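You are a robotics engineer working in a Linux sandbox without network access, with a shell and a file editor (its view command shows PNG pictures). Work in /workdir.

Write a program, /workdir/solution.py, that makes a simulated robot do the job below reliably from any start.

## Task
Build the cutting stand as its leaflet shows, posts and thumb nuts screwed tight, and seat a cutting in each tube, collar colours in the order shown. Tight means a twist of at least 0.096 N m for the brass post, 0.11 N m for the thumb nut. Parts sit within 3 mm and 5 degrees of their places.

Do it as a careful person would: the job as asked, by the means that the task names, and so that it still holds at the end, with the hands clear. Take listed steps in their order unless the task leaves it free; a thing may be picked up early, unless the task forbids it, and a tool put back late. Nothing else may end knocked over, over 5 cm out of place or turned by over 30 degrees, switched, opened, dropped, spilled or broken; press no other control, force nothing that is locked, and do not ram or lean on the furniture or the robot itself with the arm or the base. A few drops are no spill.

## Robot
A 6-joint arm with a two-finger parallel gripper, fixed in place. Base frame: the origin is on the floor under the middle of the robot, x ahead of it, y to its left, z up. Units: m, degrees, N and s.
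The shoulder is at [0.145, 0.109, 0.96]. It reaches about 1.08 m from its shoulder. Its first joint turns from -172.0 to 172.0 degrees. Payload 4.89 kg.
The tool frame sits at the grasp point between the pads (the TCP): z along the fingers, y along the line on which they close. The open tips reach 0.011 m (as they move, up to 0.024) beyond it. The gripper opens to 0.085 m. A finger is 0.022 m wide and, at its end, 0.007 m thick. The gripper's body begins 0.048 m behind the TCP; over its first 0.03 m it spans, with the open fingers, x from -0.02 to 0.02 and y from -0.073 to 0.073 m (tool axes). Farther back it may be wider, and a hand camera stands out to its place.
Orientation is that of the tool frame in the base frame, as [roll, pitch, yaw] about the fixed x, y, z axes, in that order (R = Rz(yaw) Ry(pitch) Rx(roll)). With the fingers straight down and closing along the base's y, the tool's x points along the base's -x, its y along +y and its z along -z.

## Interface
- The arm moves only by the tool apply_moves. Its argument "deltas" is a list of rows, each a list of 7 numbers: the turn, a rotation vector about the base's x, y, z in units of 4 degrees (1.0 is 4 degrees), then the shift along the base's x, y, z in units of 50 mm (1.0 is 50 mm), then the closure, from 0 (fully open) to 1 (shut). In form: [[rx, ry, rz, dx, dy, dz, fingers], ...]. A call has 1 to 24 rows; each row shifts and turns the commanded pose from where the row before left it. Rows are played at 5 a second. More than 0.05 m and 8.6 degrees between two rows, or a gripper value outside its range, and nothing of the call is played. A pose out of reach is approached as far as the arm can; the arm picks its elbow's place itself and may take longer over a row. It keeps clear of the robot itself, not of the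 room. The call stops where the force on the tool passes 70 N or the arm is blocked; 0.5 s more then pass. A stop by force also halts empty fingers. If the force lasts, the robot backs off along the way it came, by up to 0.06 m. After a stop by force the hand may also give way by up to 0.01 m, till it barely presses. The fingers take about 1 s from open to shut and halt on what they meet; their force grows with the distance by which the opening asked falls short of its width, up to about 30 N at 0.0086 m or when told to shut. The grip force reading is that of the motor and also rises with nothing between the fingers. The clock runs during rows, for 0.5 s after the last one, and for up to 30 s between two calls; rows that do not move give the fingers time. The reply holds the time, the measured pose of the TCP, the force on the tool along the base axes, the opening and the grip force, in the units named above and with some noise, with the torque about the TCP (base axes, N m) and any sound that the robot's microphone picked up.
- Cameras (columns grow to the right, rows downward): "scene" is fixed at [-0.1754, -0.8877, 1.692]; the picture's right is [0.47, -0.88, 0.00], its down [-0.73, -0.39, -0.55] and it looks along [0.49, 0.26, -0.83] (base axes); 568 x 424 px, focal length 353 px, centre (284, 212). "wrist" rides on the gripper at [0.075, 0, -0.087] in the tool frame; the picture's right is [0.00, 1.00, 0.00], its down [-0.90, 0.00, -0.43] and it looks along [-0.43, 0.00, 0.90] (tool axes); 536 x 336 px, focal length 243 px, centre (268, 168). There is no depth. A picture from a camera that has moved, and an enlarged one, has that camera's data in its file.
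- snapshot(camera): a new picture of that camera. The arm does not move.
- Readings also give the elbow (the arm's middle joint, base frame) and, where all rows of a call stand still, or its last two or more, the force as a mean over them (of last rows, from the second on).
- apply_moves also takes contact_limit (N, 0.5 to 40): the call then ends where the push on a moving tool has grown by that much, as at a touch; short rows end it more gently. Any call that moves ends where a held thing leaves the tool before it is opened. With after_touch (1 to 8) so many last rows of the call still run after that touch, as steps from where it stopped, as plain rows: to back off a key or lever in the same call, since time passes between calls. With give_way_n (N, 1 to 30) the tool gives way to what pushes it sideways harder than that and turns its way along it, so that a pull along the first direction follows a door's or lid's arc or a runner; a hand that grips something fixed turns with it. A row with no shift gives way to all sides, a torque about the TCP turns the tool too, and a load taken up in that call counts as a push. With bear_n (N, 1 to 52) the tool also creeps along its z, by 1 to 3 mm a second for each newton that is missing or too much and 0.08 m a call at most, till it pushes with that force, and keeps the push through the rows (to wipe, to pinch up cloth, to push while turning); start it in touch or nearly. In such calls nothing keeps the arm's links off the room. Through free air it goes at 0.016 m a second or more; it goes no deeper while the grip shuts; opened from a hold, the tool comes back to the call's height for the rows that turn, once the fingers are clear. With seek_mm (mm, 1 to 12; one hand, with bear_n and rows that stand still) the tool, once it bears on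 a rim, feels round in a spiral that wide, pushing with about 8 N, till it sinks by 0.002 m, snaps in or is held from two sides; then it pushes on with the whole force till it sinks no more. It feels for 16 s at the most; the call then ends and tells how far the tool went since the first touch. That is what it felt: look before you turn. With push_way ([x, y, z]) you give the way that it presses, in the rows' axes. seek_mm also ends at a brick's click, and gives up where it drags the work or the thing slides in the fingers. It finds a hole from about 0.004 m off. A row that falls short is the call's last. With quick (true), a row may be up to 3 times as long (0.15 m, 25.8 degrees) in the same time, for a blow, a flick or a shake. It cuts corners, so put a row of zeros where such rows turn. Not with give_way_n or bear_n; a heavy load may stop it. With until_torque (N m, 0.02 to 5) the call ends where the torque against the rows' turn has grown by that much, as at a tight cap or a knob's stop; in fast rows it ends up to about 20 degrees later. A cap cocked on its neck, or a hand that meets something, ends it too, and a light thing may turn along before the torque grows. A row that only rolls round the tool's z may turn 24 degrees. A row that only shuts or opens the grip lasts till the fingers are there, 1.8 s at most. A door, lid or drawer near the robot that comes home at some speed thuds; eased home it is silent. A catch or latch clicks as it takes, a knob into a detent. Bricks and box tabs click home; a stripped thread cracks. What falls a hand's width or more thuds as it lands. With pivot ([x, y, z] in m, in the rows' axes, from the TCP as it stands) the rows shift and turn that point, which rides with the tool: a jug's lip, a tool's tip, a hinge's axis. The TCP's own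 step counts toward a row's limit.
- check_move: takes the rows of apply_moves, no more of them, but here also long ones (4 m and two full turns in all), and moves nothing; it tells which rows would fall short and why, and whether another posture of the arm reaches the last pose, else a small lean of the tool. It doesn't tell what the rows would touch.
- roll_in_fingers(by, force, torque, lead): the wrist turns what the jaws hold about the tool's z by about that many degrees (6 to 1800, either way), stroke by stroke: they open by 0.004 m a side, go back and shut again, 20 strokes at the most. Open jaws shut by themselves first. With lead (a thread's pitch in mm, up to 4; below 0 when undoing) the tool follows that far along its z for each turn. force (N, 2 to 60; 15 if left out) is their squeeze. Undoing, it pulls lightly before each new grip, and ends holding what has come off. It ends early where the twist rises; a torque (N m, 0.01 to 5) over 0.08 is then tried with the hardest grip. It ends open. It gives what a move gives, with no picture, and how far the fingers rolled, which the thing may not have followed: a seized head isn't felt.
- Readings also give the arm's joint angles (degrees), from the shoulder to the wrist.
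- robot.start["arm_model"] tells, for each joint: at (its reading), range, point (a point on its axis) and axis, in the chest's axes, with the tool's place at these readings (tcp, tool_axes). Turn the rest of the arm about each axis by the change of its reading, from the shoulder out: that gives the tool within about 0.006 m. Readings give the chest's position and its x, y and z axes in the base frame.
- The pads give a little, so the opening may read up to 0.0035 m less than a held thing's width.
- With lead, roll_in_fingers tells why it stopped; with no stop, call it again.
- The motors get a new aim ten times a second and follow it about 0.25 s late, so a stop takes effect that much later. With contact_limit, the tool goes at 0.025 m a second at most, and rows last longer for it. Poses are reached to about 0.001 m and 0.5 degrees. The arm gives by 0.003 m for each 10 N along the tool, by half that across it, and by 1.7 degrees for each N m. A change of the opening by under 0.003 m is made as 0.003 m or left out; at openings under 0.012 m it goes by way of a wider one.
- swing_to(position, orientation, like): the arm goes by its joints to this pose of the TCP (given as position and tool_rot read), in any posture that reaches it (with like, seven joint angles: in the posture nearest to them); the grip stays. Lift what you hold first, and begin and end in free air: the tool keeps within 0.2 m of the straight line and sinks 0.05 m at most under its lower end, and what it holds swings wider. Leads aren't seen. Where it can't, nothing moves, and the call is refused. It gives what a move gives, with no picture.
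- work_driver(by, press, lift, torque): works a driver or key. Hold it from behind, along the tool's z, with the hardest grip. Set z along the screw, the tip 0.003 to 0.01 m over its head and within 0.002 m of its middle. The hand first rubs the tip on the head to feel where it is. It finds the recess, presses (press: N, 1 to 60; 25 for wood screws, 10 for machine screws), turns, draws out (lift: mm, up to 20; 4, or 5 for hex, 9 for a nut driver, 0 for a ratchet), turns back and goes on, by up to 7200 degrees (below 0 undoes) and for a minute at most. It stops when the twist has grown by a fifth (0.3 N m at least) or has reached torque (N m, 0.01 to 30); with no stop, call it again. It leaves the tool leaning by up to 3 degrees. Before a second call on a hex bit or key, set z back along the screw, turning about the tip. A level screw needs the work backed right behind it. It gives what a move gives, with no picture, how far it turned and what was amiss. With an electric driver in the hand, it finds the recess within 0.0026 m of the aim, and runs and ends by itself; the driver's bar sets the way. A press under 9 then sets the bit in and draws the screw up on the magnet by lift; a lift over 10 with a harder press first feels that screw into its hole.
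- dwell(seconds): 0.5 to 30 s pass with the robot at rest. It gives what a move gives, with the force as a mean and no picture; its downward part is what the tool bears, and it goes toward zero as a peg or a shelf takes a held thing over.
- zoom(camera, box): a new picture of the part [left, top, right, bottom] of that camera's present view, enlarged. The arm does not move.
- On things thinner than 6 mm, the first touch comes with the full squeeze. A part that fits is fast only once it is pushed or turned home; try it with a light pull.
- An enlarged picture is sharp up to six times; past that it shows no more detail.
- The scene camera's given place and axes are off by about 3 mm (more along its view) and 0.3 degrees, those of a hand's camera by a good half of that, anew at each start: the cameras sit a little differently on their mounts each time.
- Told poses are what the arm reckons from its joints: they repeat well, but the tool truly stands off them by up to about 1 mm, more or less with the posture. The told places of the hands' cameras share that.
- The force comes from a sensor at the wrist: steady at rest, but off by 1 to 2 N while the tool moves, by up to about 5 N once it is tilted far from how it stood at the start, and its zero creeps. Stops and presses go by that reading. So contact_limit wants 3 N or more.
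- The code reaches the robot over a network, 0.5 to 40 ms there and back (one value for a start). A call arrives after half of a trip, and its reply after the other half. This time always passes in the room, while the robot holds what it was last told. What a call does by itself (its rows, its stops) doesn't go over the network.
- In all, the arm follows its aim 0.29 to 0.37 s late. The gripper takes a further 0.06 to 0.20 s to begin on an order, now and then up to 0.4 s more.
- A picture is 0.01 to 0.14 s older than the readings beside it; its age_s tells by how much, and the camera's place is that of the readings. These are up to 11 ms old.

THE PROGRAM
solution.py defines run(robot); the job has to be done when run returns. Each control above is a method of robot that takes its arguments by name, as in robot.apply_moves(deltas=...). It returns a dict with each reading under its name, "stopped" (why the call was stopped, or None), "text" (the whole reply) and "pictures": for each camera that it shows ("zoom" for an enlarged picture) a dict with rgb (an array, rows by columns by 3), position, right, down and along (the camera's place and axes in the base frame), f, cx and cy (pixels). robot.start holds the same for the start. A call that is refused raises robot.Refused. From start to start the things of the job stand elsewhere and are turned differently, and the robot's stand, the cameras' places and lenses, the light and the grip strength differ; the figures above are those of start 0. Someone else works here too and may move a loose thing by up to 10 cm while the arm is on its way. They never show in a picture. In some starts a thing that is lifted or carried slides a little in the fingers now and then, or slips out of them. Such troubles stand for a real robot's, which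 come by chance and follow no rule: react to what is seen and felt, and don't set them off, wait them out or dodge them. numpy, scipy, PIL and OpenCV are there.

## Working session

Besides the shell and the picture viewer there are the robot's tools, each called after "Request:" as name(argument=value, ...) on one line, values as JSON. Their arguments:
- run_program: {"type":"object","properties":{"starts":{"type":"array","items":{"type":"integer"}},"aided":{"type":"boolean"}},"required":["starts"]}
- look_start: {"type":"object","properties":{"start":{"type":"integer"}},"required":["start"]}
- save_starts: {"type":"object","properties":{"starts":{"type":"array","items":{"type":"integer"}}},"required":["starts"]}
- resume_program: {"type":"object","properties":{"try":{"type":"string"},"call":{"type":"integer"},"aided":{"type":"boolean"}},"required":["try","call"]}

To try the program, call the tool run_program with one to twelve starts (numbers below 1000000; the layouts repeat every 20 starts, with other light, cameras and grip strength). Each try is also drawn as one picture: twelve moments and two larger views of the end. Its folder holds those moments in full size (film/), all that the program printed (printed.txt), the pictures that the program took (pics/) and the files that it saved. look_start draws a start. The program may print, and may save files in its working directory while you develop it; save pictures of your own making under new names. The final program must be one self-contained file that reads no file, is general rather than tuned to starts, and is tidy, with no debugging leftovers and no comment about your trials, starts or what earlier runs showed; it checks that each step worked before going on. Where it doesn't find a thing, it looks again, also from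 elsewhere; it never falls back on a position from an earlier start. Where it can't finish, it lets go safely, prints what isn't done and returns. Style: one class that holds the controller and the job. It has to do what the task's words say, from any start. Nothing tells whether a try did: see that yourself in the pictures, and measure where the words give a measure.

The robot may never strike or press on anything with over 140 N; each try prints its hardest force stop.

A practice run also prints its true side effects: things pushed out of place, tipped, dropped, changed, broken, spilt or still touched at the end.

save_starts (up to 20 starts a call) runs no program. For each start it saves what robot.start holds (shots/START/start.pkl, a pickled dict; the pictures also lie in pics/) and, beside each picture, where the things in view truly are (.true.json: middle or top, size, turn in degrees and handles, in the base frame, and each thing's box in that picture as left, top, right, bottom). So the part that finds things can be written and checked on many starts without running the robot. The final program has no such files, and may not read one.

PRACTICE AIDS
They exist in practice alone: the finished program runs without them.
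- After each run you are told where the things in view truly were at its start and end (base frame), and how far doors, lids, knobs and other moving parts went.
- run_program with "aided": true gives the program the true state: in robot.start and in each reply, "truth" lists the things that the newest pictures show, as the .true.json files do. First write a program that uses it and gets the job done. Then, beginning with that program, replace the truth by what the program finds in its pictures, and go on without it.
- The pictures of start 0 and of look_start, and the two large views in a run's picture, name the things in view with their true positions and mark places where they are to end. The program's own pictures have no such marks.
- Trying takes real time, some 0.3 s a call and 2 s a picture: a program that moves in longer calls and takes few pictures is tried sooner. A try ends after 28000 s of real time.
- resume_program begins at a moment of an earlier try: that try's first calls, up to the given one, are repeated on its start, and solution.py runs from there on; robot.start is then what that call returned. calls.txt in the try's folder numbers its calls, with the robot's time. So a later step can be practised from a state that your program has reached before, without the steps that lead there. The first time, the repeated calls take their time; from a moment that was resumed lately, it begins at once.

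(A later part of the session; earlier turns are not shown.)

```bash
cd /workdir && ls && wc -l vis.py job.py hooks.py x2.py && cat vis.py
```

```text
an.py
data.py
drops.py
dv.py
e1.py
e2.py
e3.py
e4.py
e5.py
e6.py
errs.pkl
geo.py
hooks.py
job.py
job_013.py
job_022.py
job_old.py
lg.sh
lib0.py
m1.py
m2.py
mont.py
montage.py
pics
q1.py
q2.py
q3.py
q4.py
q5.py
q6.py
r1.py
r2.py
r3.py
r4.py
r5.py
reach.py
runs
s1.py
s2.py
s3.py
s4.py
s5.py
s6.py
shots
solution.py
start0
t1.py
t2.py
t3.py
t3b.py
t4.py
t5.py
t6.py
t7.py
view
vis.py
vis_022.py
vis_old.py
x1.py
x2.py
  395 vis.py
 1036 job.py
  103 hooks.py
   37 x2.py
 1571 total
from collections import Counter, namedtuple
from dataclasses import make_dataclass
from functools import lru_cache
from itertools import islice, permutations, product, takewhile

import cv2
import numpy as np
from scipy.ndimage import map_coordinates, maximum_filter
from scipy.optimize import least_squares
from scipy.spatial import Delaunay
from scipy.spatial.transform import Rotation

UP = np.array([0.0, 0.0, 1.0])
TABLE = 0.75

def unit(v):
    return v / (np.linalg.norm(v, axis=-1, keepdims=True) + 1e-12)


def spin(axis, degrees):
    return Rotation.from_euler(axis, degrees, degrees=True).as_matrix()


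def bearing(v):
    return float(np.degrees(np.arctan2(v[1], v[0])))


def wrap(degrees):
    return (degrees + 180) % 360 - 180


class Pose(namedtuple("Pose", "p R")):
    """A place and an orientation."""

    def at(self, *point):
        return self.p + self.R @ np.array(point, float)

    def times(self, other):
        return Pose(self.at(*other.p), self.R @ other.R)

    def inverse(self):
        return Pose(-self.R.T @ self.p, self.R.T)

    def nudged(self, change):
        """Shifted along and turned (rad) about its own axes."""
        return self.times(Pose(change[:3], Rotation.from_rotvec(change[3:]).as_matrix()))

    def turned(self, degrees):
        return Pose(self.p, self.R @ spin("z", degrees))

    def swung(self, point, degrees):
        """Turned about the upright line through the point."""
        turn = spin("z", degrees)
        return Pose(point + turn @ (self.p - point), turn @ self.R)

    def raised(self, height):
        return Pose(self.p + height * UP, self.R)

    def flipped(self, height):
        """Turned end for end about the point of its z at this height."""
        return Pose(self.at(0, 0, 2 * height), self.R @ spin("y", 180))

    @property
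    def yaw(self):
        return bearing(self.R[:, 0])

    @property
    def tilt(self):
        return float(np.degrees(np.arccos(np.clip(self.R[2, 2], -1, 1))))


def arc(radius, z, start=-180, end=180, x=0.0, count=16):
    a = np.radians(start + (np.arange(count) + 0.5) * (end - start) / count)
    c, s, o = np.cos(a), np.sin(a), np.zeros(count)
    return np.c_[x + radius * c, radius * s, z + o, -s, c, o]


def stroke(a, b, count):
    a, b = np.array(a, float), np.array(b, float)
    along = (np.arange(count)[:, None] + 0.5) / count
    return np.c_[a + along * (b - a), np.tile(unit(b - a), (count, 1))]


def flanks(radius, low, high, count):
    return np.vstack([stroke((0, y, low), (0, y, high), count) for y in (-radius, radius)])


def slab(length, width):
    x, y, m = length / 2, width / 2, 0.008
    return np.vstack([arc(0.0143, 0, x=k * 0.05) for k in range(-2, 3)]
                     + [stroke((m - x, s * y, 0), (x - m, s * y, 0), 24) for s in (-1, 1)]
                     + [stroke((s * x, m - y, 0), (s * x, y - m, 0), 8) for s in (-1, 1)])


def drum(radius, half, count):
    return np.vstack([flanks(radius, 0.001 - half, half - 0.001, count), arc(radius, -half, -90, 90, count=8),
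                      arc(radius, half)])


Shape = namedtuple("Shape", "edges round")
BASE = Shape(slab(0.31, 0.075), False)
RAIL = Shape(slab(0.31, 0.044), False)
HOLE = Shape(arc(0.0143, 0), False)
POST = Shape(np.vstack([flanks(0.009, 0.004, 0.066, 14), arc(0.009, 0, -70, 70, count=8),
                        arc(0.009, 0.07, -140, 140, count=12), flanks(0.003, 0.076, 0.089, 4)]), True)
NUT = Shape(np.vstack([arc(0.012, 0.016, count=24), arc(0.0127, 0.0058, -70, 70, count=10)]), True)
TUBE = Shape(np.vstack([flanks(0.0135, 0.035, 0.1, 12), arc(0.0135, 0.105, count=24)]), True)
LEAFLET = Shape(np.vstack([stroke((-0.205, y, 0), (0.205, y, 0), 20) for y in (0, 0.297)]
                          + [stroke((x, 0.005, 0), (x, 0.292, 0), 20) for x in (-0.21, 0.21)]), False)
COLLAR = Shape(np.vstack([flanks(0.015, 0.001, 0.011, 3), arc(0.015, 0, -85, 85, count=14),
                          arc(0.0148, 0.012, count=24)]), True)
SQUEEZED_COLLAR = Shape(COLLAR.edges * (1, 0.75, 1, 1, 0.75, 1), True)
FALLEN_POST = Shape(np.vstack([drum(0.009, 0.035, 14), flanks(0.003, 0.038, 0.055, 6)]), True)
FALLEN_NUT = Shape(drum(0.0125, 0.005, 4), True)
FALLEN_TUBE = Shape(drum(0.0135, 0.0525, 14), True)
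FALLEN_CUTTING = Shape(np.vstack([drum(0.015, 0.006, 3), flanks(0.0105, -0.014, -0.008, 2),
                                  arc(0.0105, -0.0145, -90, 90, count=6), flanks(0.002, -0.06, -0.02, 7)]), True)
NECK = Shape(np.vstack([arc(0.0075, -0.0105), arc(0.003, -0.0105, count=6), flanks(0.0075, -0.01, -0.006, 2)]), True)


def outline(shape, places, turn, eye):
    """Edge points and their directions for a shape at one or many places, as seen from eye.

    A round shape turns its x toward the eye; seen from below, its far side is mirrored in z.
    """
    places = np.asarray(places)[..., None, :]
    if not shape.round:
        points = places + shape.edges[:, :3] @ turn.T
        return points, np.broadcast_to(shape.edges[:, 3:] @ turn.T, points.shape)
    axis = turn[:, 2]
    side = unit(np.cross(axis, eye - places))
    front = np.cross(side, axis)
    e = shape.edges[..., None]
    mirror = np.where((e[:, 0] < 0) & (e[:, 2] > 0) & ((eye - places) @ axis[:, None] < 0), -1, 1)
    return (places + e[:, 0] * front + e[:, 1] * side + mirror * e[:, 2] * axis,
            e[:, 3] * front + e[:, 4] * side + e[:, 5] * axis)


def fingertip(width):
    return float(np.interp(width, [0.03, 0.045, 0.06, 0.085], [0.024, 0.022, 0.019, 0.011]))


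def camera_pose(picture):
    u, _, vt = np.linalg.svd([picture["right"], picture["down"], picture["along"]])
    return Pose(np.array(picture["position"], float), (u @ vt).T)


def hidden(points, eye, box):
    """Which of the points lie behind the box, a pose with two opposite corners, as seen from eye."""
    pose, corners = box
    crossings = (np.array(corners) - pose.inverse().at(*eye))[:, None] / ((points - eye) @ pose.R + 1e-12)
    enter, leave = crossings.min(0).max(1), crossings.max(0).min(1)
    return (enter < leave) & (enter < 0.995) & (leave > 0)


class View:
    """A picture with its camera, which has the pose mount in the frame of its carrier."""

    def __init__(self, picture, carrier, mount, width=None):
        self.rgb = picture["rgb"]
        self.tone = np.sqrt(self.rgb.astype(np.float32) + 4)
        self.light = cv2.GaussianBlur((self.rgb.astype(np.float32) / 255) ** 2.2 + 0.002, (0, 0), 0.8)
        self.f, self.centre = picture["f"], np.array([picture["cx"], picture["cy"]]) - 0.5
        self.carrier = carrier
        self.grain = lru_cache(2)(self.grain)
        self.remount(mount)
        self.clear = np.zeros(self.rgb.shape[:2], np.uint8)
        self.clear[3:-3, 3:-3] = 1
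        if width is not None:
            self.hide_fingers(carrier, width)

    def remount(self, mount):
        self.mount = mount
        self.eye, self.axes = self.carrier.times(mount)

    def hide_fingers(self, hand, width):
        y, z = width / 2 - 0.0005, fingertip(width) + 0.002
        solids = [[(0.012, y, z), (0.012, y + 0.014, z), (0.016, y, -0.048), (0.016, y + 0.03, z - 0.036)],
                  [(0.02, y, z - 0.044), (0.016, y + 0.032, z - 0.032), (0.02, y, -0.07), (0.02, 0.085, -0.062)],
                  [(0.022, 0, -0.055), (0.022, 0.04, -0.055), (0.035, 0, -0.07)]]
        for solid, side in product(solids, (-1, 1)):
            corners = [hand.at(s * a, side * b, c) for a, b, c in solid for s in (-1, 1)]
            pixels = np.clip(self.project(np.array(corners)), -2e4, 2e4)
            cv2.fillConvexPoly(self.clear, cv2.convexHull(pixels.astype(np.int32)), 0)

    def project(self, points):
        q = (points - self.eye) @ self.axes
        return self.centre + self.f * q[..., :2] / np.maximum(q[..., 2:], 1e-3)

    def normals(self, points, tangents, pixels):
        return unit(self.project(points + 1e-4 * tangents) - pixels)[..., ::-1] * [1, -1]

    def hit(self, pixels, point, normal=UP):
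        rays = np.concatenate([(pixels - self.centre) / self.f, np.ones_like(pixels[..., :1])], -1) @ self.axes.T
        return self.eye + rays * (((point - self.eye) @ normal) / (rays @ normal))[..., None]

    def sample(self, image, pixels):
        grid = np.clip(pixels, -9, 9999).astype(np.float32).reshape(-1, pixels.shape[-2], 2)
        values = cv2.remap(image, grid, None, cv2.INTER_LINEAR)
        return values.reshape(pixels.shape[:-1] + image.shape[2:])

    def shows(self, pixels):
        return self.sample(self.clear, pixels) > 0

    def scale(self, point):
        """Pixels to the metre at this point."""
        return self.f / np.linalg.norm(point - self.eye)

    def grain(self, blur):
        """The direction of the picture's edges at twice its angle, of length 1 for a clear edge."""
        tone = cv2.GaussianBlur(self.tone, (0, 0), blur)
        gy, gx = np.gradient(tone, axis=(0, 1))
        xx, yy, xy = (gx * gx).sum(2), (gy * gy).sum(2), (gx * gy).sum(2)
        return np.dstack([xx - yy, 2 * xy]) / (xx + yy + (0.2 / blur) ** 2)[..., None]

    def edges_near(self, points, tangents, reach):
        """The strongest edge across each outline point: its pixel, normal and weight."""
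        pixels = self.project(points)
        normals = self.normals(points, tangents, pixels)
        span = max(2.0, reach * self.scale(points.mean(0)))
        steps = np.arange(-np.ceil(span) - 1, np.ceil(span) + 1.1, 0.5)
        line = pixels[:, None] + steps[:, None] * normals[:, None]
        sideways = normals[:, None, ::-1] * [1, -1]
        profile = np.mean([self.sample(self.light, line + k * sideways) for k in (-1.5, 0, 1.5)], 0)
        profile = 3.6 * profile / (profile.mean(1, keepdims=True) + 0.002) ** 0.77
        rise, steps = np.linalg.norm(profile[:, 2:] - profile[:, :-2], axis=2), steps[1:-1]
        peaks = np.zeros_like(rise, bool)
        peaks[:, 1:-1] = (rise[:, 1:-1] >= rise[:, 2:]) & (rise[:, 1:-1] > rise[:, :-2])
        best = np.clip(np.argmax(rise * peaks * np.exp(-0.5 * (steps / span) ** 2), 1), 1, len(steps) - 2)
        a, b, c = (rise[np.arange(len(points)), best + k] for k in (-1, 0, 1))
        offset = steps[best] + 0.25 * np.clip((a - c) / np.minimum(a - 2 * b + c, -1e-6), -2, 2)
        found = pixels + offset[:, None] * normals
        usable = self.shows(pixels) & self.shows(found) & (b > 0.12) & (b >= np.maximum(a, c))
        return found, normals, usable * np.minimum(b / 0.5, 1)


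def likeness(views, shape, places, turn, blur):
    """How well the shape's outline lies on edges in the views (at most 1), for each of the places."""
    total, seen = np.zeros(len(places)), np.zeros(len(places))
    for view in views:
        middle = places + turn @ shape.edges[:, :3].mean(0)
        height, width = view.clear.shape
        inside = np.flatnonzero((np.abs(view.project(middle) / [width, height] - 0.5) < 0.7).all(1))
        if not len(inside):
            continue
        grain = view.grain(max(0.7, round(blur * view.scale(middle[inside].mean(0)), 1)))
        for batch in np.array_split(inside, 1 + len(inside) // 4000):
            points, tangents = outline(shape, places[batch], turn, view.eye)
            pixels = view.project(points)
            n, g, shown = view.normals(points, tangents, pixels), view.sample(grain, pixels), view.shows(pixels)
            match = g[..., 0] * (n[..., 0] ** 2 - n[..., 1] ** 2) + g[..., 1] * 2 * n[..., 0] * n[..., 1]
            total[batch] += (match * shown).mean(1)
            seen[batch] += shown.mean(1)
    return total / np.maximum(seen, 0.4 * np.clip(len(views), 1, 3))


def rating(views, shape, pose):
    return float(likeness(views, shape, pose.p[None], pose.R, 0.0005)[0])


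def ranked(views, shape, poses):
    return sorted(((rating(views, shape, pose), pose) for pose in poses), key=lambda item: -item[0])


def floor_grid(centre, radius, step):
    offsets = np.arange(-round(radius / step), round(radius / step) + 1) * step
    x, y = np.meshgrid(offsets, offsets, indexing="ij")
    return centre + np.dstack([x, y, 0 * x])


def summits(scores, spacing, count):
    tops = np.argwhere((scores == maximum_filter(scores, 2 * spacing + 1)) & (scores > 0))
    return [tuple(i) for i in sorted(tops, key=lambda i: -scores[tuple(i)])[:count]]


def fit(views, shape, pose, slack, reaches=(0.003, 0.0015, 0.0008, 0.0005), mount=(0,) * 6):
    """Move the pose till the outline lies on edges.

    slack is the expected error along and about the pose's axes (m, rad). mount is the same for the
    camera's seat, and the views are left corrected by what is found for it.
    """
    slack = np.r_[slack, mount]
    free, seat = np.flatnonzero(slack), views[0].mount

    def moved(x):
        change = np.zeros(12)
        change[free] = x * slack[free]
        for view in views if any(mount) else ():
            view.remount(seat.nudged(change[6:]))
        return pose.nudged(change[:6])

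    x = np.zeros(len(free))
    for reach in reaches:
        now = moved(x)
        found = [v.edges_near(*outline(shape, *now, v.eye), reach) for v in views]

        def misfit(y):
            trial = moved(y)
            return np.concatenate([((v.project(outline(shape, *trial, v.eye)[0]) - q) * n).sum(1) * w
                                   for v, (q, n, w) in zip(views, found)] + [0.5 * y])

        x = least_squares(misfit, x, loss="cauchy", f_scale=max(0.5, 600 * reach), max_nfev=12).x
    return moved(x)


def find_slabs(views, shape, centre, radius, count=3, step=0.003):
    """The likeliest level poses of a slab with five holes, the best first."""
    grid = floor_grid(centre, radius, step)
    holes = likeness(views, HOLE, grid.reshape(-1, 3), np.eye(3), step / 2).reshape(grid.shape[:2])
    yaws = np.arange(0, 180, 1.5)
    rows = np.array([sum(cv2.warpAffine(holes, np.c_[np.eye(2), k * 0.05 / step * spin("z", yaw)[1::-1, 0]],
                                        holes.shape) for k in range(-2, 3)) for yaw in yaws])
    poses = [fit(views, shape, Pose(grid[i], spin("z", yaws[rows[:, i[0], i[1]].argmax()])),
                 (0.01, 0.01, 0.003, 0, 0, 0.05), (0.005, 0.003, 0.0015))
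             for i in summits(rows.max(0), 8, count + 2)]
    return ranked(views, shape, poses)[:count]


def find_upright(views, shape, centre, radius, count, step=0.002):
    """The likeliest places of an upright round part, the best first."""
    grid = floor_grid(centre, radius, step)
    scores = likeness(views, shape, grid.reshape(-1, 3), np.eye(3), step / 2).reshape(grid.shape[:2])
    poses = [fit(views, shape, Pose(grid[i], np.eye(3)), (0.003, 0.003, 0, 0, 0, 0), (step, step / 2, 0.0006))
             for i in summits(scores, int(0.012 / step), count + 2)]
    return ranked(views, shape, poses)[:count]


def find_turned(views, shape, centre, radius, step, turns, slack, count):
    """The likeliest poses of a shape that may have any of these orientations, the best first."""
    grid = floor_grid(centre, radius, step)
    scores = np.array([likeness(views, shape, grid.reshape(-1, 3), turn, step / 2).reshape(grid.shape[:2])
                       for turn in turns])
    poses = [fit(views, shape, Pose(grid[i, j], turns[k]), slack, (step, step / 2, step / 4, step / 8))
             for k, i, j in summits(scores, 2, count)]
    return ranked(views, shape, poses)


def attitudes(tilts, spacing):
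    """Orientations whose z is tilted by these angles, all the way round."""
    return [spin("z", yaw) @ spin("y", tilt) for tilt in tilts
            for yaw in np.linspace(0, 360, 1 + int(359 * np.sin(np.radians(tilt)) / spacing), endpoint=False)]


def find_tumbled(views, standing, fallen, places, tilts, count):
    """The likeliest poses of a round part at these places and tilts, one to a spot, the best first."""
    turns = attitudes(tilts, 15)
    shapes = [fallen if turn[2, 2] < 1 else standing for turn in turns]
    scores = np.array([likeness(views, shape, places, turn, 0.002) for shape, turn in zip(shapes, turns)])
    found = []
    while len(found) < count and scores.max(initial=0) > 0.1:
        spot = np.linalg.norm(places - places[scores.max(0).argmax()], axis=1) < 0.022
        near, fits = scores * spot, []
        for _ in range(4):
            k, i = np.unravel_index(near.argmax(), near.shape)
            near[[turn[:, 2] @ turns[k][:, 2] > 0.85 for turn in turns]] = -1
            tilt = 0.1 * (shapes[k] is fallen)
            pose = fit(views, shapes[k], Pose(places[i], turns[k]), (0.003, 0.003, 0.003, tilt, tilt, 0),
                       (0.005, 0.003, 0.0015, 0.0008, 0.0005))
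            fits.append((rating(views, shapes[k], pose), pose))
        found.append(max(fits, key=lambda item: item[0]))
        scores[:, spot] = 0
    return sorted(found, key=lambda item: -item[0])


def coloured_places(views, white, wanted, centre, radius):
    """Places over the table, in the order of how well the views agree on a patch of the wanted tint there."""
    grid = np.array([floor_grid(np.r_[centre[:2], TABLE + z], radius, 0.004) for z in np.arange(0.009, 0.135, 0.006)])
    patches = [np.zeros(grid.shape[:3], np.float32)] * 2
    for view in views:
        match = np.exp(-np.sum((tint(view.light, white) - wanted) ** 2, 2) / 0.12 ** 2)
        match = (match * np.minimum((view.light / white).max(2) / 0.5, 1) ** 2).astype(np.float32)
        scale = view.scale(view.hit(view.centre, TABLE * UP))
        patch = cv2.GaussianBlur(match, (0, 0), 0.004 * scale) - 0.7 * cv2.GaussianBlur(match, (0, 0), 0.02 * scale)
        patches.append(view.sample(patch * view.clear, view.project(grid)))
    third, second, first = np.sort(patches, 0)[-3:]
    return grid.reshape(-1, 3)[np.argsort(-np.sqrt(first * second) - 0.5 * third, axis=None)[:40000]]


def find_leaflet(views, base):
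    """The likeliest pose of a leaflet that leans near the base: x along its foot, y up the sheet."""
    turns = [spin("z", bearing(base.p) - 90 + yaw) @ spin("x", 60) for yaw in range(-60, 61, 4)]
    return find_turned(views, LEAFLET, np.r_[base.p[:2], TABLE + 0.004], 0.42, 0.012, turns,
                       (0.01, 0.003, 0.01, 0.02, 0.05, 0.03), 8)[0]


def colours(views, points):
    """The linear colours that the views show at these points."""
    pixels = [view.project(points)[None] for view in views]
    return np.vstack([view.sample(view.light, q)[view.shows(q)] for view, q in zip(views, pixels)])


def tint(colour, white):
    """A colour without its brightness and without the cast of the light."""
    colour = (colour / white) ** (1 / 2.2)
    return colour / (colour.max(-1, keepdims=True) + 1e-9)
```

```bash
cd /workdir && sed -n 1,520p job.py
```

```text
DOWN = np.diag([-1.0, 1.0, -1.0])
CLEAR = TABLE + 0.185
STUDS = (-0.141, 0.141)
WELLS = (-0.1, -0.05, 0.0, 0.05, 0.1)
TINTS = {"yellow": (1, 0.85, 0.36), "white": (1, 0.97, 0.96), "red": (1, 0.43, 0.4), "blue": (0.52, 0.65, 1),
         "orange": (1, 0.58, 0.3), "brass": (1, 0.7, 0.24), "glass": (0.78, 0.98, 0.92)}
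COLLARS = ("yellow", "white", "red", "blue", "orange")
TIGHT = 0.135
SQUEEZE = 0.0185
IN_PLACE = 0.0025

# Lengths in m. half: of the part's length and breadth; rest: height of its origin over the base's top as
# laid out; seat: the same when built; tips, low, middle, high: heights over the origin of the fingertips in a
# grip, of the part's foot, of the middle of its body and of its top; entry: how far it goes into its place;
# thread: how much of that is screwed; lift: how far up it is free of its holder; slide: how far it can slide
# down and still be held.
Kind = make_dataclass("Kind", """name shape fallen skin
    width half rest seat tips low middle high entry thread lift slide""".split(), eq=False)
POSTS = Kind("post", POST, FALLEN_POST, stroke((0.009, 0, 0.01), (0.009, 0, 0.06), 12),
             0.018, (0.009, 0.009), 0.002, 0.0, 0.04, 0.0, 0.035, 0.091, 0.012, 0.004, 0.03, 0.05)
NUTS = Kind("thumb nut", NUT, FALLEN_NUT, np.vstack([arc(0.008, 0.016), arc(0.013, 0.01, -60, 60)]),
            0.026, (0.013, 0.013), 0.002, 0.082, 0.004, 0.0, 0.0105, 0.016, 0.009, 0.006, 0.03, 0.011)
RAILS = Kind("rail", RAIL, None, None,
             0.044, (0.155, 0.022), 0.022, 0.082, -0.017, -0.012, 0.0, 0.0, 0.021, 0.0, 0.03, 0.016)
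TUBES = Kind("tube", TUBE, FALLEN_TUBE, None,
             0.027, (0.0135, 0.0135), 0.002, -0.008, 0.092, 0.0, 0.0525, 0.105, 0.09, 0.0, 0.115, 0.012)
CUTTINGS = Kind("cutting", COLLAR, FALLEN_CUTTING, np.vstack([arc(0.015, 0.0065, -70, 70), arc(0.012, 0.013, -90, 90)]),
                0.03, (0.015, 0.03), 0.077, 0.097, 0.002, -0.066, 0.006, 0.055, 0.066, 0.0, 0.13, 0.008)
Step = namedtuple("Step", "kind x colour")
Posture = namedtuple("Posture", "reach swing roll joints")
HAND = np.array([(0, y, z) for y in (-0.04, 0.04) for z in (0.02,)] + [(0, y, -0.05) for y in (-0.075, 0.075)]
                + list(product((0.06, 0.1), (-0.03, 0.03), (-0.07, -0.11)))
                + list(product((-0.045, 0.045), (-0.045, 0.045), (-0.09, -0.18))))


class Unfinished(Exception):
    """A step could not be done."""


class Slipped(Exception):
    """The held part has moved in the fingers or left them."""


def tool(heading, lean=0.0):
    """The hand with its camera looking along heading and its fingers leaning that way from straight down."""
    return spin("z", heading) @ spin("y", -lean) @ DOWN


def closure(width):
    return float(np.clip(1 - width / 0.085, 0, 1))


def bounds(kind):
    return (-kind.half[0], -kind.half[1], kind.low), (*kind.half, kind.high)


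@lru_cache
def hand_points(opening):
    """Points all over the outside of the hand and its camera."""
    y = opening / 2
    heights, xs, ys = np.transpose([(-0.19, 0.045, 0.045), (-0.09, 0.04, 0.045), (-0.075, 0.02, 0.066), (-0.045, 0.02, 0.066),
                                    (-0.012, 0.014, y + 0.028), (0.0, 0.011, y + 0.011), (0.024, 0.011, y + 0.007)])
    return np.array([(u * np.interp(z, heights, xs), v * np.interp(z, heights, ys), z)
                     for z in np.arange(0.024, -0.19, -0.008) for u in (-1, 0, 1)
                     for v in ((-1, 1) if z > -0.048 else (-1, -0.5, 0, 0.5, 1))]
                    + list(product((0.06, 0.075, 0.09), (-0.03, 0, 0.03), (-0.078, -0.11))))


def distances(points, columns):
    """How far each point is from the nearest of these columns, each a pose and a corner of its top."""
    gaps = [np.ones(len(points))]
    for pose, corner in columns:
        q = (points - pose.p) @ pose.R
        gaps.append((np.c_[np.abs(q[:, :2]), q[:, 2]] - corner).max(1))
    return np.min(gaps, 0)


def title(step):
    return f"{step.colour or ''} {step.kind.name} at {1000 * step.x:+.0f} mm".strip()


class StandBuilder:
    """Drives the arm and builds the cutting stand."""

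    def __init__(self, robot):
        self.robot = robot
        self.reply = dict(robot.start)
        self.fingers = 0.0
        self.lens = robot.start["pictures"]["wrist"]
        self.mount = self.hand.inverse().times(camera_pose(self.lens))
        self.root = robot.start["chest position"] + np.array(robot.start["arm_model"]["point"][0])
        self.base = self.leaflet = self.white = self.middle = self.row = self.held = self.source = None
        self.survey_views, self.stock, self.surveys, self.misses = [], {}, 0, 0
        self.steps, self.built, self.homes, self.waiting = [], [], [], []

    # The arm

    def call(self, control, **arguments):
        self.reply.update(getattr(self.robot, control)(**arguments))
        if self.held and control == "apply_moves" and "left the tool" in (self.reply["stopped"] or ""):
            raise Slipped
        return self.reply["stopped"]

    @property
    def hand(self):
        return Pose(np.array(self.reply["position"]), spin("xyz", self.reply["tool_rot"]))

    def azimuth(self, point):
        return bearing(point - self.root)

    def posture(self, hand):
        """The reach (m) and the swing toward the robot's body left at this pose, the wrist's roll and its joints."""
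        wrist = hand.at(0, 0, -0.242) - self.root
        swing = bearing(wrist) - np.degrees(np.arcsin(0.134 / max(np.hypot(*wrist[:2]), 0.2)))
        across = spin("z", swing)[:, 1]
        link = unit(np.cross(hand.R[:, 2], across))
        roll = np.degrees(np.arctan2(hand.R[:, 2] @ np.cross(hand.R[:, 0], link), -link @ hand.R[:, 0]))
        arm = wrist - 0.1 * link - 0.134 * across
        stretch = np.linalg.norm(arm)
        shoulder = np.degrees(np.arccos(arm[2] / stretch) - np.arccos(min((stretch + 0.027 / stretch) / 0.85, 1)))
        return Posture(0.811 - stretch, swing + np.interp(shoulder, [22, 42, 50], [104, 113, 120]), roll,
                       self.root + np.array([wrist, wrist - 0.1 * link, arm + 0.067 * across, arm]))

    def load(self):
        """The corners of the hand and of what it holds, in the hand's frame."""
        if self.held is None:
            return HAND
        kind, inside = self.held
        return np.vstack([HAND, [inside.at(*corner) for corner in product(*zip(*bounds(kind)))]])

    def room(self, hand):
        """How far the hand and its load are from coming too near the leaflet."""
        if self.leaflet is None:
            return 1.0
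        q = (hand.p + self.load() @ hand.R.T - self.leaflet.p) @ self.leaflet.R
        gap = np.c_[np.abs(q[:, 0]) - 0.21, q[:, 1] - 0.3, q[:, 2]]
        return float(np.linalg.norm(np.maximum(gap, 0), axis=1).min() + min(gap.max(1).min(), 0)) - 0.012

    def feasible(self, hand, slack=0.0):
        reach, swing, roll, _ = self.posture(hand)
        return min(reach, self.room(hand)) > -slack and swing > 0 and abs(roll) < 168

    def clearance(self, hand, opening=None):
        """How far hand and wrist are from coming too near the known things; the fingers count if their opening is given."""
        points = hand_points(opening or 0.03)
        points = points if opening else points[points[:, 2] < -0.03]
        columns = [(self.base, (0.155, 0.0375, 0)), (Pose(TABLE * UP, np.eye(3)), (9, 9, 0)),
                   (Pose(self.leaflet.at(0, 0.15, 0), self.leaflet.R), (0.21, 0.15, 0))]
        columns += [(pose, bounds(kind)[1]) for kind, pose in self.parts()]
        columns += [(pose, (0.031, 0.026, 0.025 * (kind is TUBES))) for kind, pose in self.homes if kind in (TUBES, CUTTINGS)]
        margins = np.r_[np.interp(points[:, 2], [-0.05, 0.024], [0.007, 0.0005]), [0.065] * 4]
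        return (distances(np.vstack([hand.p + points @ hand.R.T, self.posture(hand).joints]), columns) - margins).min()

    def play(self, poses, rest=0, stride=0.042, **options):
        """Send the hand through these poses in straight pieces; tells why it stopped, if it did."""
        rows, before = [], self.hand
        for pose in poses:
            turn = Rotation.from_matrix(pose.R @ before.R.T).as_rotvec(degrees=True)
            shift = pose.p - before.p
            count = int(max(np.linalg.norm(shift) / stride, np.linalg.norm(turn) / 8.2)) + 1
            rows += [[*(turn / count / 4), *(shift / count / 0.05), self.fingers]] * count
            before = pose
        rows = np.array(rows + [[0] * 6 + [self.fingers]] * rest, float).tolist()
        for first in range(0, len(rows), 24):
            if self.call("apply_moves", deltas=rows[first:first + 24], **options):
                break
        return self.reply["stopped"]

    def shift(self, vector, **options):
        return self.play([Pose(self.hand.p + vector, self.hand.R)], **options)

    def feel(self, height, limit=5, stride=0.005):
        """Go straight up or down to this height, or till the hand meets something; tells whether it did."""
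        return bool(self.shift((height - self.hand.p[2]) * UP, stride=stride, contact_limit=limit))

    def settle(self, goal):
        """Go to the goal and work off what the joints' friction leaves of the way."""
        self.play([goal])
        for _ in range(3):
            hand = self.hand
            turn = Rotation.from_matrix(goal.R @ hand.R.T)
            if np.linalg.norm((goal.p - hand.p)[:2]) < 0.0006 and np.degrees(turn.magnitude()) < 0.4:
                break
            self.play([Pose(hand.p + 0.7 * (goal.p - hand.p), (turn ** 0.7).as_matrix() @ hand.R)])

    def cruise(self, turn):
        """The height at which the hand and its load pass over everything but the leaflet."""
        return CLEAR - min((self.load() @ turn.T)[:, 2].min(), -0.024)

    def travel(self, goal, rest=0):
        """Go up, across and down to the goal, clear of the leaflet; tells whether the hand got there."""
        ends = []
        for pose in (self.hand, goal):
            angles = Rotation.from_matrix(pose.R @ DOWN).as_euler("ZYX", degrees=True)
            middle = self.azimuth(pose.p) - 10 - self.posture(pose).roll
            angles[0] = middle + wrap(angles[0] - middle)
            ends.append(np.r_[pose.p, angles])
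        high = [np.r_[end[:2], max(end[2], self.cruise(spin("ZYX", end[3:]) @ DOWN)), end[3:]] for end in ends]
        path = []
        for a, b in zip([ends[0]] + high, high + [ends[1]]):
            count = int(np.ceil(max(np.linalg.norm((b - a)[:3]) / 0.04, np.linalg.norm((b - a)[3:]) / 8)))
            path += [self.eased(Pose(q[:3], spin("ZYX", q[3:]) @ DOWN)) for q in np.linspace(a, b, count + 1)[1:]]
        if self.play(path[:-1] + [goal], rest):
            raise Unfinished("the arm was stopped on its way: " + str(self.reply["stopped"]))
        return np.linalg.norm(self.hand.p - goal.p) < 0.006

    def eased(self, hand):
        """The pose, drawn in as far as the reach, the robot's body and the leaflet demand."""
        for _ in range(80):
            reach, swing, *_ = self.posture(hand)
            if swing < -0.5:
                hand = hand.swung(self.root, 0.5)
            elif min(reach, self.room(hand)) < -0.002:
                hand = Pose(hand.p + 0.004 * unit((self.root - hand.p) * [1, 1, 0]), hand.R)
            else:
                break
        return hand

    def grip(self, width):
        self.fingers = closure(width)
        for _ in range(3):
            if not self.play([], 1):
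                break
        return self.reply["grip_width"]

    # The eyes

    def picture(self, point, half):
        """A picture by the hand's camera, enlarged to show half (m) above and below the point."""
        x, y, z = self.hand.times(self.mount).inverse().at(*point)
        size, scale = np.array(self.lens["rgb"].shape[1::-1], float), self.lens["f"] / max(z, 0.01)
        extent = size / 2 * np.clip(2 * half * scale / size[1], 1 / 6, 1)
        middle = np.clip([self.lens["cx"] + scale * x, self.lens["cy"] + scale * y], extent, size - extent)
        self.call("zoom", camera="wrist", box=[*(middle - extent).tolist(), *(middle + extent).tolist()])
        return View(self.reply["pictures"]["zoom"], self.hand, self.mount, self.reply["grip_width"])

    def viewpoint(self, point, heading, distance, slant):
        """A pose from which the camera sees the point along heading, at least this slanted; or None."""
        for extra in range(0, 41, 4):
            turn = tool(heading, max(slant + extra - 16, 0))
            sight = tool(heading, slant + extra)[:, 2]
            hand = Pose(point - distance * sight - turn @ self.mount.p, turn)
            hand = Pose(hand.p + sight * min(0, (self.cruise(turn) - hand.p[2]) / sight[2]), turn)
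            if self.feasible(hand) and self.room(hand) > 0.02:
                return hand
        return None

    def look(self, point, headings, distance, slant, half, count=1):
        """Pictures of the point along the first few of these headings that the arm can take."""
        views = []
        for heading in headings:
            hand = self.viewpoint(point, heading, distance, slant)
            if hand is not None and len(views) < count and self.travel(hand, 2):
                views.append(self.picture(point, half))
        return views

    def survey(self):
        """Look over the whole work area, each time from other places."""
        skew = (15, -20, 35)[self.surveys % 3]
        self.surveys += 1
        self.survey_views, self.stock = [], {}
        for radius, way in ((0.56, 1), (0.78, -1)):
            for offset in (-27 * way, 0, 27 * way):
                azimuth = self.azimuth(self.middle) + offset
                point = self.root * [1, 1, 0] + spin("z", azimuth)[:, 0] * radius + (TABLE + 0.04) * UP
                self.survey_views += self.look(point, (azimuth + way * skew, azimuth), 0.42, 18, 1)

    def shade(self, views, kind, pose):
        """For each named colour, the share of the part's skin that has it."""
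        skin = Shape(kind.skin, True)
        seen = np.vstack([colours([view], outline(skin, *pose, view.eye)[0]) for view in views])
        tints = tint(seen, self.white)
        return {name: np.sum(np.linalg.norm(tints - value, axis=1) < 0.19) / max(len(tints), 1)
                for name, value in TINTS.items()}

    def has_colour(self, views, kind, pose, colour):
        if kind.skin is None:
            return True
        shares = self.shade(views, kind, pose)
        if kind is CUTTINGS:
            return shares[colour] > 0.2 and colour == max(COLLARS, key=shares.get)
        return shares["brass"] > 0.3

    def search(self, views, kind, centre, radius, colour=None, step=0.002):
        """The upright parts of this kind that the views show around the centre, the clearest first."""
        if kind is RAILS:
            found = find_slabs(views, RAIL, centre, radius)
        else:
            found = find_upright(views, kind.shape, centre, radius, 3 + int(25 * radius), step)
        return [(score, pose) for score, pose in found if score > 0.4 and self.has_colour(views, kind, pose, colour)]

    def on_stand(self, point):
        return bool(np.all(np.abs(self.base.inverse().at(*point)[:2]) < (0.16, 0.04)))

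    # The base and the leaflet

    def find_base(self):
        """Find the leaflet and the base, and find out from the base how the hand's camera truly sits."""
        scene = self.robot.start["pictures"]["scene"]
        scene = View(scene, camera_pose(scene), Pose(np.zeros(3), np.eye(3)))
        self.middle = scene.hit(scene.centre, TABLE * UP)
        for _ in range(4):
            self.survey()
            for _, guess in find_slabs(self.survey_views, BASE, self.middle + 0.021 * UP, 0.55, 2):
                score, leaflet = find_leaflet(self.survey_views[3:], guess)
                self.note("leaflet", score, leaflet)
                if score > 0.6:
                    self.leaflet = leaflet
                    if self.measure_base(guess):
                        return
                    break
        raise Unfinished("the base and its leaflet were not found")

    def measure_base(self, guess):
        azimuth = self.azimuth(guess.p)
        views = self.look(guess.p, azimuth + np.array([140, 70]), 0.3, 8, 0.17, 2)
        views += self.look(guess.p, [azimuth], 0.3, 45, 0.17)
        views += self.look(guess.p, azimuth - np.array([70, 140]), 0.3, 8, 0.17, 2)
        views += self.look(guess.p, [azimuth], 0.45, 15, 0.17)
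        pose = find_slabs(views, BASE, guess.p, 0.2)[0][1]
        self.fingers = closure(0.05)
        for heading in (None, pose.yaw, pose.yaw + 180):
            if heading is not None:
                hand = Pose(pose.raised(0.06).p, tool(heading))
                if not self.feasible(hand):
                    continue
                self.travel(hand, 2)
                views.append(self.picture(pose.p, 1))
            pose = fit(views, BASE, pose, (0.005, 0.005, 0.005, 0, 0, 0.02), (0.006, 0.004, 0.002, 0.001, 0.0006),
                       (0.002, 0.002, 0.002, 0.004, 0.004, 0.004))
            self.note("base", min(rating([view], BASE, pose) for view in views), pose, views[0].mount.p * 1000)
            if min(rating([view], BASE, pose) for view in views) < 0.5:
                return False
        self.base, self.mount = pose, views[0].mount
        for view in self.survey_views:
            view.remount(self.mount)
        spots = [pose.at(x, y, 0) for x in np.linspace(-0.12, 0.12, 13) for y in (-0.026, 0.026)]
        self.white = np.median(colours(views, np.array(spots)), 0)
        return True

    def find_front(self):
        """Turn the base's frame so that its nameplate is on the side of negative y."""
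        for distance in (0.3, 0.36):
            for base in sorted((self.base, self.base.turned(180)),
                               key=lambda pose: -pose.R[:, 1] @ (pose.p - self.root)):
                for view in self.look(base.at(0, -0.0375, -0.011), base.yaw + np.array([90, 65, 115]), distance, 35, 0.06):
                    plate, beside = (colours([view], np.array([base.at(s * x, -0.038, z) for x in xs for s in (-1, 1)
                                                               for z in (-0.008, -0.011, -0.014)]))
                                     for xs in (np.linspace(0.002, 0.03, 8), np.linspace(0.048, 0.07, 8)))
                    if min(len(plate), len(beside)) < 10:
                        continue
                    blue = tint(np.median(plate, 0), np.median(beside, 0))[2]
                    self.note("plate", blue)
                    if blue < 0.75 or blue > 0.92:
                        self.base = base if blue < 0.75 else base.turned(180)
                        return
        raise Unfinished("the nameplate was not made out")

    def read_order(self):
        """The collar colours, from left to right as the leaflet's last two drawings show them."""
        spots = np.array([[(x + 0.0137 * k + dx, y - 0.00194 * k + dy, 0) for x, y in ((-0.0776, 0.0752), (0.0229, 0.081))
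                           for dx in (-0.0025, 0.0025) for dy in (-0.001, 0.001)] for k in range(5)])
        wanted = np.array([TINTS[name] for name in COLLARS])
        for skew, slant in ((0, 48), (-15, 40), (15, 40)):
            for view in self.look(self.leaflet.at(0, 0.08, 0), self.leaflet.yaw + 90 + skew + np.array([0, -25, 25]),
                                  0.38, slant, 0.075):
                costs = dict.fromkeys(permutations(range(5)), np.inf)
                for dx, dy in product(np.arange(-0.005, 0.0051, 0.001), np.arange(-0.007, 0.0071, 0.001)):
                    pixels = view.project(self.leaflet.p + (spots + (dx, dy, 0)) @ self.leaflet.R.T)
                    tints = tint(view.sample(view.light, pixels), self.white)
                    misses = np.linalg.norm(tints[:, :, None] - wanted, axis=3).mean(1)
                    for order in costs:
                        costs[order] = min(costs[order], misses[range(5), order].mean())
                best, second = sorted(costs, key=costs.get)[:2]
                self.note("order", [COLLARS[i] for i in best], costs[best], costs[second])
                if costs[best] < 0.15 and costs[second] > costs[best] + 0.025:
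                    return [COLLARS[i] for i in best]
        raise Unfinished("the order of the collars could not be read from the leaflet")

    def seat(self, step):
        return Pose(self.base.at(step.x, 0, step.kind.seat), self.base.R)

    def parts(self):
        """The kinds and poses of the parts that are built in or still wait in their holders."""
        return self.waiting + [(step.kind, self.seat(step)) for step in self.built]

    def stand_shape(self, base, view):
        """The edges of the stand as built so far that the view would show, in the base's frame."""
        edges, boxes = [BASE.edges], []
        for kind, x, _ in self.built:
            top = {POSTS.name: arc(0.009, 0.07), RAILS.name: RAIL.edges, NUTS.name: arc(0.012, 0.016)}.get(kind.name)
            if top is not None:
                edges.append(top + (x, 0, kind.seat, 0, 0, 0))
            low, high = bounds(kind)
            low, high = (*low[:2], max(low[2], -0.012)), (*high[:2], 0.068 if kind is POSTS else high[2])
            boxes.append((Pose(base.at(x, 0, kind.seat), base.R), (low, high)))
        if self.held:
            boxes.append((view.carrier.times(self.held[1]), bounds(self.held[0])))
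        edges = np.vstack(edges)
        points = base.p + edges[:, :3] @ base.R.T
        shown = view.shows(view.project(points)[None])[0]
        for box in boxes:
            shown &= ~hidden(points, view.eye, box)
        return Shape(edges[shown], False)

    def across(self):
        """The headings from which the stand is seen best, the robot's own side first."""
        azimuth = self.azimuth(self.base.p)
        return [*sorted(self.base.yaw + np.array([90, -90]), key=lambda heading: abs(wrap(heading - azimuth))), azimuth]

    def fit_stand(self, view, guess):
        """The pose of the stand near the guess that suits the view best, and its rating."""
        shape = self.stand_shape(guess, view)
        if len(shape.edges) < 26:
            return 0.0, guess
        pose = fit([view], shape, guess, (0.003, 0.003, 0, 0, 0, 0.02))
        return rating([view], shape, pose), pose

    def measure_stand(self):
        """Take the stand's pose anew from a close look at each of its ends."""
        ends = []
        for x in STUDS:
            for view in self.look(self.base.at(0.8 * x, 0, 0.04), self.across(), 0.24, 14, 0.09):
                score, pose = self.fit_stand(view, self.base)
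                ends += [pose.at(x, 0, 0)] * (score > 0.6)
        if len(ends) == 2:
            self.base = Pose(np.mean(ends, 0), spin("z", bearing(ends[1] - ends[0])))
        self.note("measured", len(ends), self.base)

    def check_stand(self):
        """Look at the stand from its side, follow it if it has been moved, and return the view."""
        for attempt, aside in enumerate((0, 0, 0.11, -0.11, 0.11, -0.11)):
            for view in self.look(self.base.at(aside, 0, 0.04), np.roll(self.across(), -(attempt // 4)),
                                  0.34 if attempt else 0.28, 14, 1 if attempt else 0.12):
                guesses = [self.base]
                if attempt:
                    turns = [self.base.turned(yaw).R for yaw in range(-36, 37, 3)]
                    guesses += [pose for _, pose in find_turned([view], self.stand_shape(self.base, view), self.base.p,
                                                                0.13, 0.004, turns, (0.005, 0.005, 0, 0, 0, 0.03), 4)]
                score, pose = max((self.fit_stand(view, guess) for guess in guesses), key=lambda item: item[0])
                self.note("stand", score, pose)
                if score > 0.6:
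                    if max(np.linalg.norm(pose.at(x, 0, 0) - self.base.at(x, 0, 0)) for x in STUDS) > 0.0025:
                        self.base = pose
                        self.measure_stand()
                    return view
        raise Unfinished("the stand is no longer to be seen")

    def comfort(self, base):
        """The least margin of reach or of room that the upright hand has in screwing on this base."""
        hands = [Pose(base.at(x, 0, z), tool(heading)) for x in STUDS for z in (0.064, 0.135) for heading in range(0, 360, 30)]
        return min(min(self.posture(hand).reach, self.room(hand)) for hand in hands)

    def free_table(self, points):
        """Whether the survey shows bare table, or the base itself, at all these points."""
        for point in points:
            if not self.on_stand(point):
                seen = colours(self.survey_views, point[None]) / self.white
                if not len(seen) or np.median(seen.max(1)) > 0.4:
                    return False
        return True

    def bring_base_within_reach(self):
        """Slide the base by the least that lets the hand work upright over all of it."""
        if self.comfort(self.base) > 0:
            return
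        rim = np.r_[BASE.edges[80::3, :3] * (1.03, 1.15, 1)] - 0.021 * UP
        options = []
        for distance, way, turn in product(np.arange(0, 0.046, 0.015), range(-60, 61, 20), range(-24, 25, 4)):
            pose = Pose(self.base.p - distance * spin("z", self.azimuth(self.base.p) + way)[:, 0],
                        spin("z", turn) @ self.base.R)
            options.append((distance + abs(turn) / 600 - 10 * min(self.comfort(pose) - 0.004, 0), pose))
        goal = next((pose for _, pose in sorted(options, key=lambda item: item[0])
                     if self.free_table(pose.p + rim @ pose.R.T)), self.base)
        self.note("slide", self.comfort(self.base), self.comfort(goal), self.base, goal)
        self.check_stand()
        holds = [Pose(np.array([x, 0, 0.002]), tool(heading, lean)) for x in (0, -0.04, 0.04) for lean in (0, 15)
                 for heading in (0, 180)]
        for hold in holds:
            start = self.base.times(hold)
            if all(self.feasible(hand) for hand in (start, start.raised(0.03), goal.times(hold))):
                self.fingers = 0.0
                self.travel(start.raised(0.03))
                self.settle(start.raised(0.025))
                if not self.feel(start.p[2]) and self.grip(0) > 0.07:
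                    self.play([goal.times(hold)])
                    self.base = self.hand.times(hold.inverse())
                    self.base = Pose(np.r_[self.base.p[:2], goal.p[2]], spin("z", self.base.yaw))
                self.grip(0.085)
                self.shift(0.03 * UP)
                break
        self.check_stand()

    # Taking a part

    def candidates(self, kind, colour):
        """Where the last survey shows such parts, the nearest first."""
        key = kind.name, colour
        if key not in self.stock:
            centre = np.r_[self.middle[:2], self.base.p[2] + kind.rest]
            found = [item for item in self.search(self.survey_views, kind, centre, 0.55, colour, 0.003)
                     if not self.on_stand(item[1].p)]
            self.note("stock", key, [(round(score, 2), pose.p) for score, pose in found])
            wanted = 1 if colour else sum(step.kind is kind and step not in self.built for step in self.steps)
            self.stock[key] = sorted((pose for _, pose in found[:wanted]),
                                     key=lambda pose: np.linalg.norm(pose.p - self.root))
            self.stock[key] += [pose for _, pose in found[wanted:wanted + 2]]
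        return self.stock[key]

    def find_row(self):
        """The way that the row of cuttings runs, away from the robot; their leaves stand across it."""
        for _ in range(3):
            places = np.array([pose.p for colour in COLLARS for pose in self.candidates(CUTTINGS, colour)[:1]])
            for a, b in permutations(places, 2):
                way = unit(b - a)
                if way @ (a - self.root) > 0 and np.sum(np.abs(np.cross(places - a, way)[:, 2]) < 0.006) > 3:
                    inline = places[np.abs(np.cross(places - a, way)[:, 2]) < 0.006]
                    line = np.linalg.svd(inline - inline.mean(0))[2][0]
```

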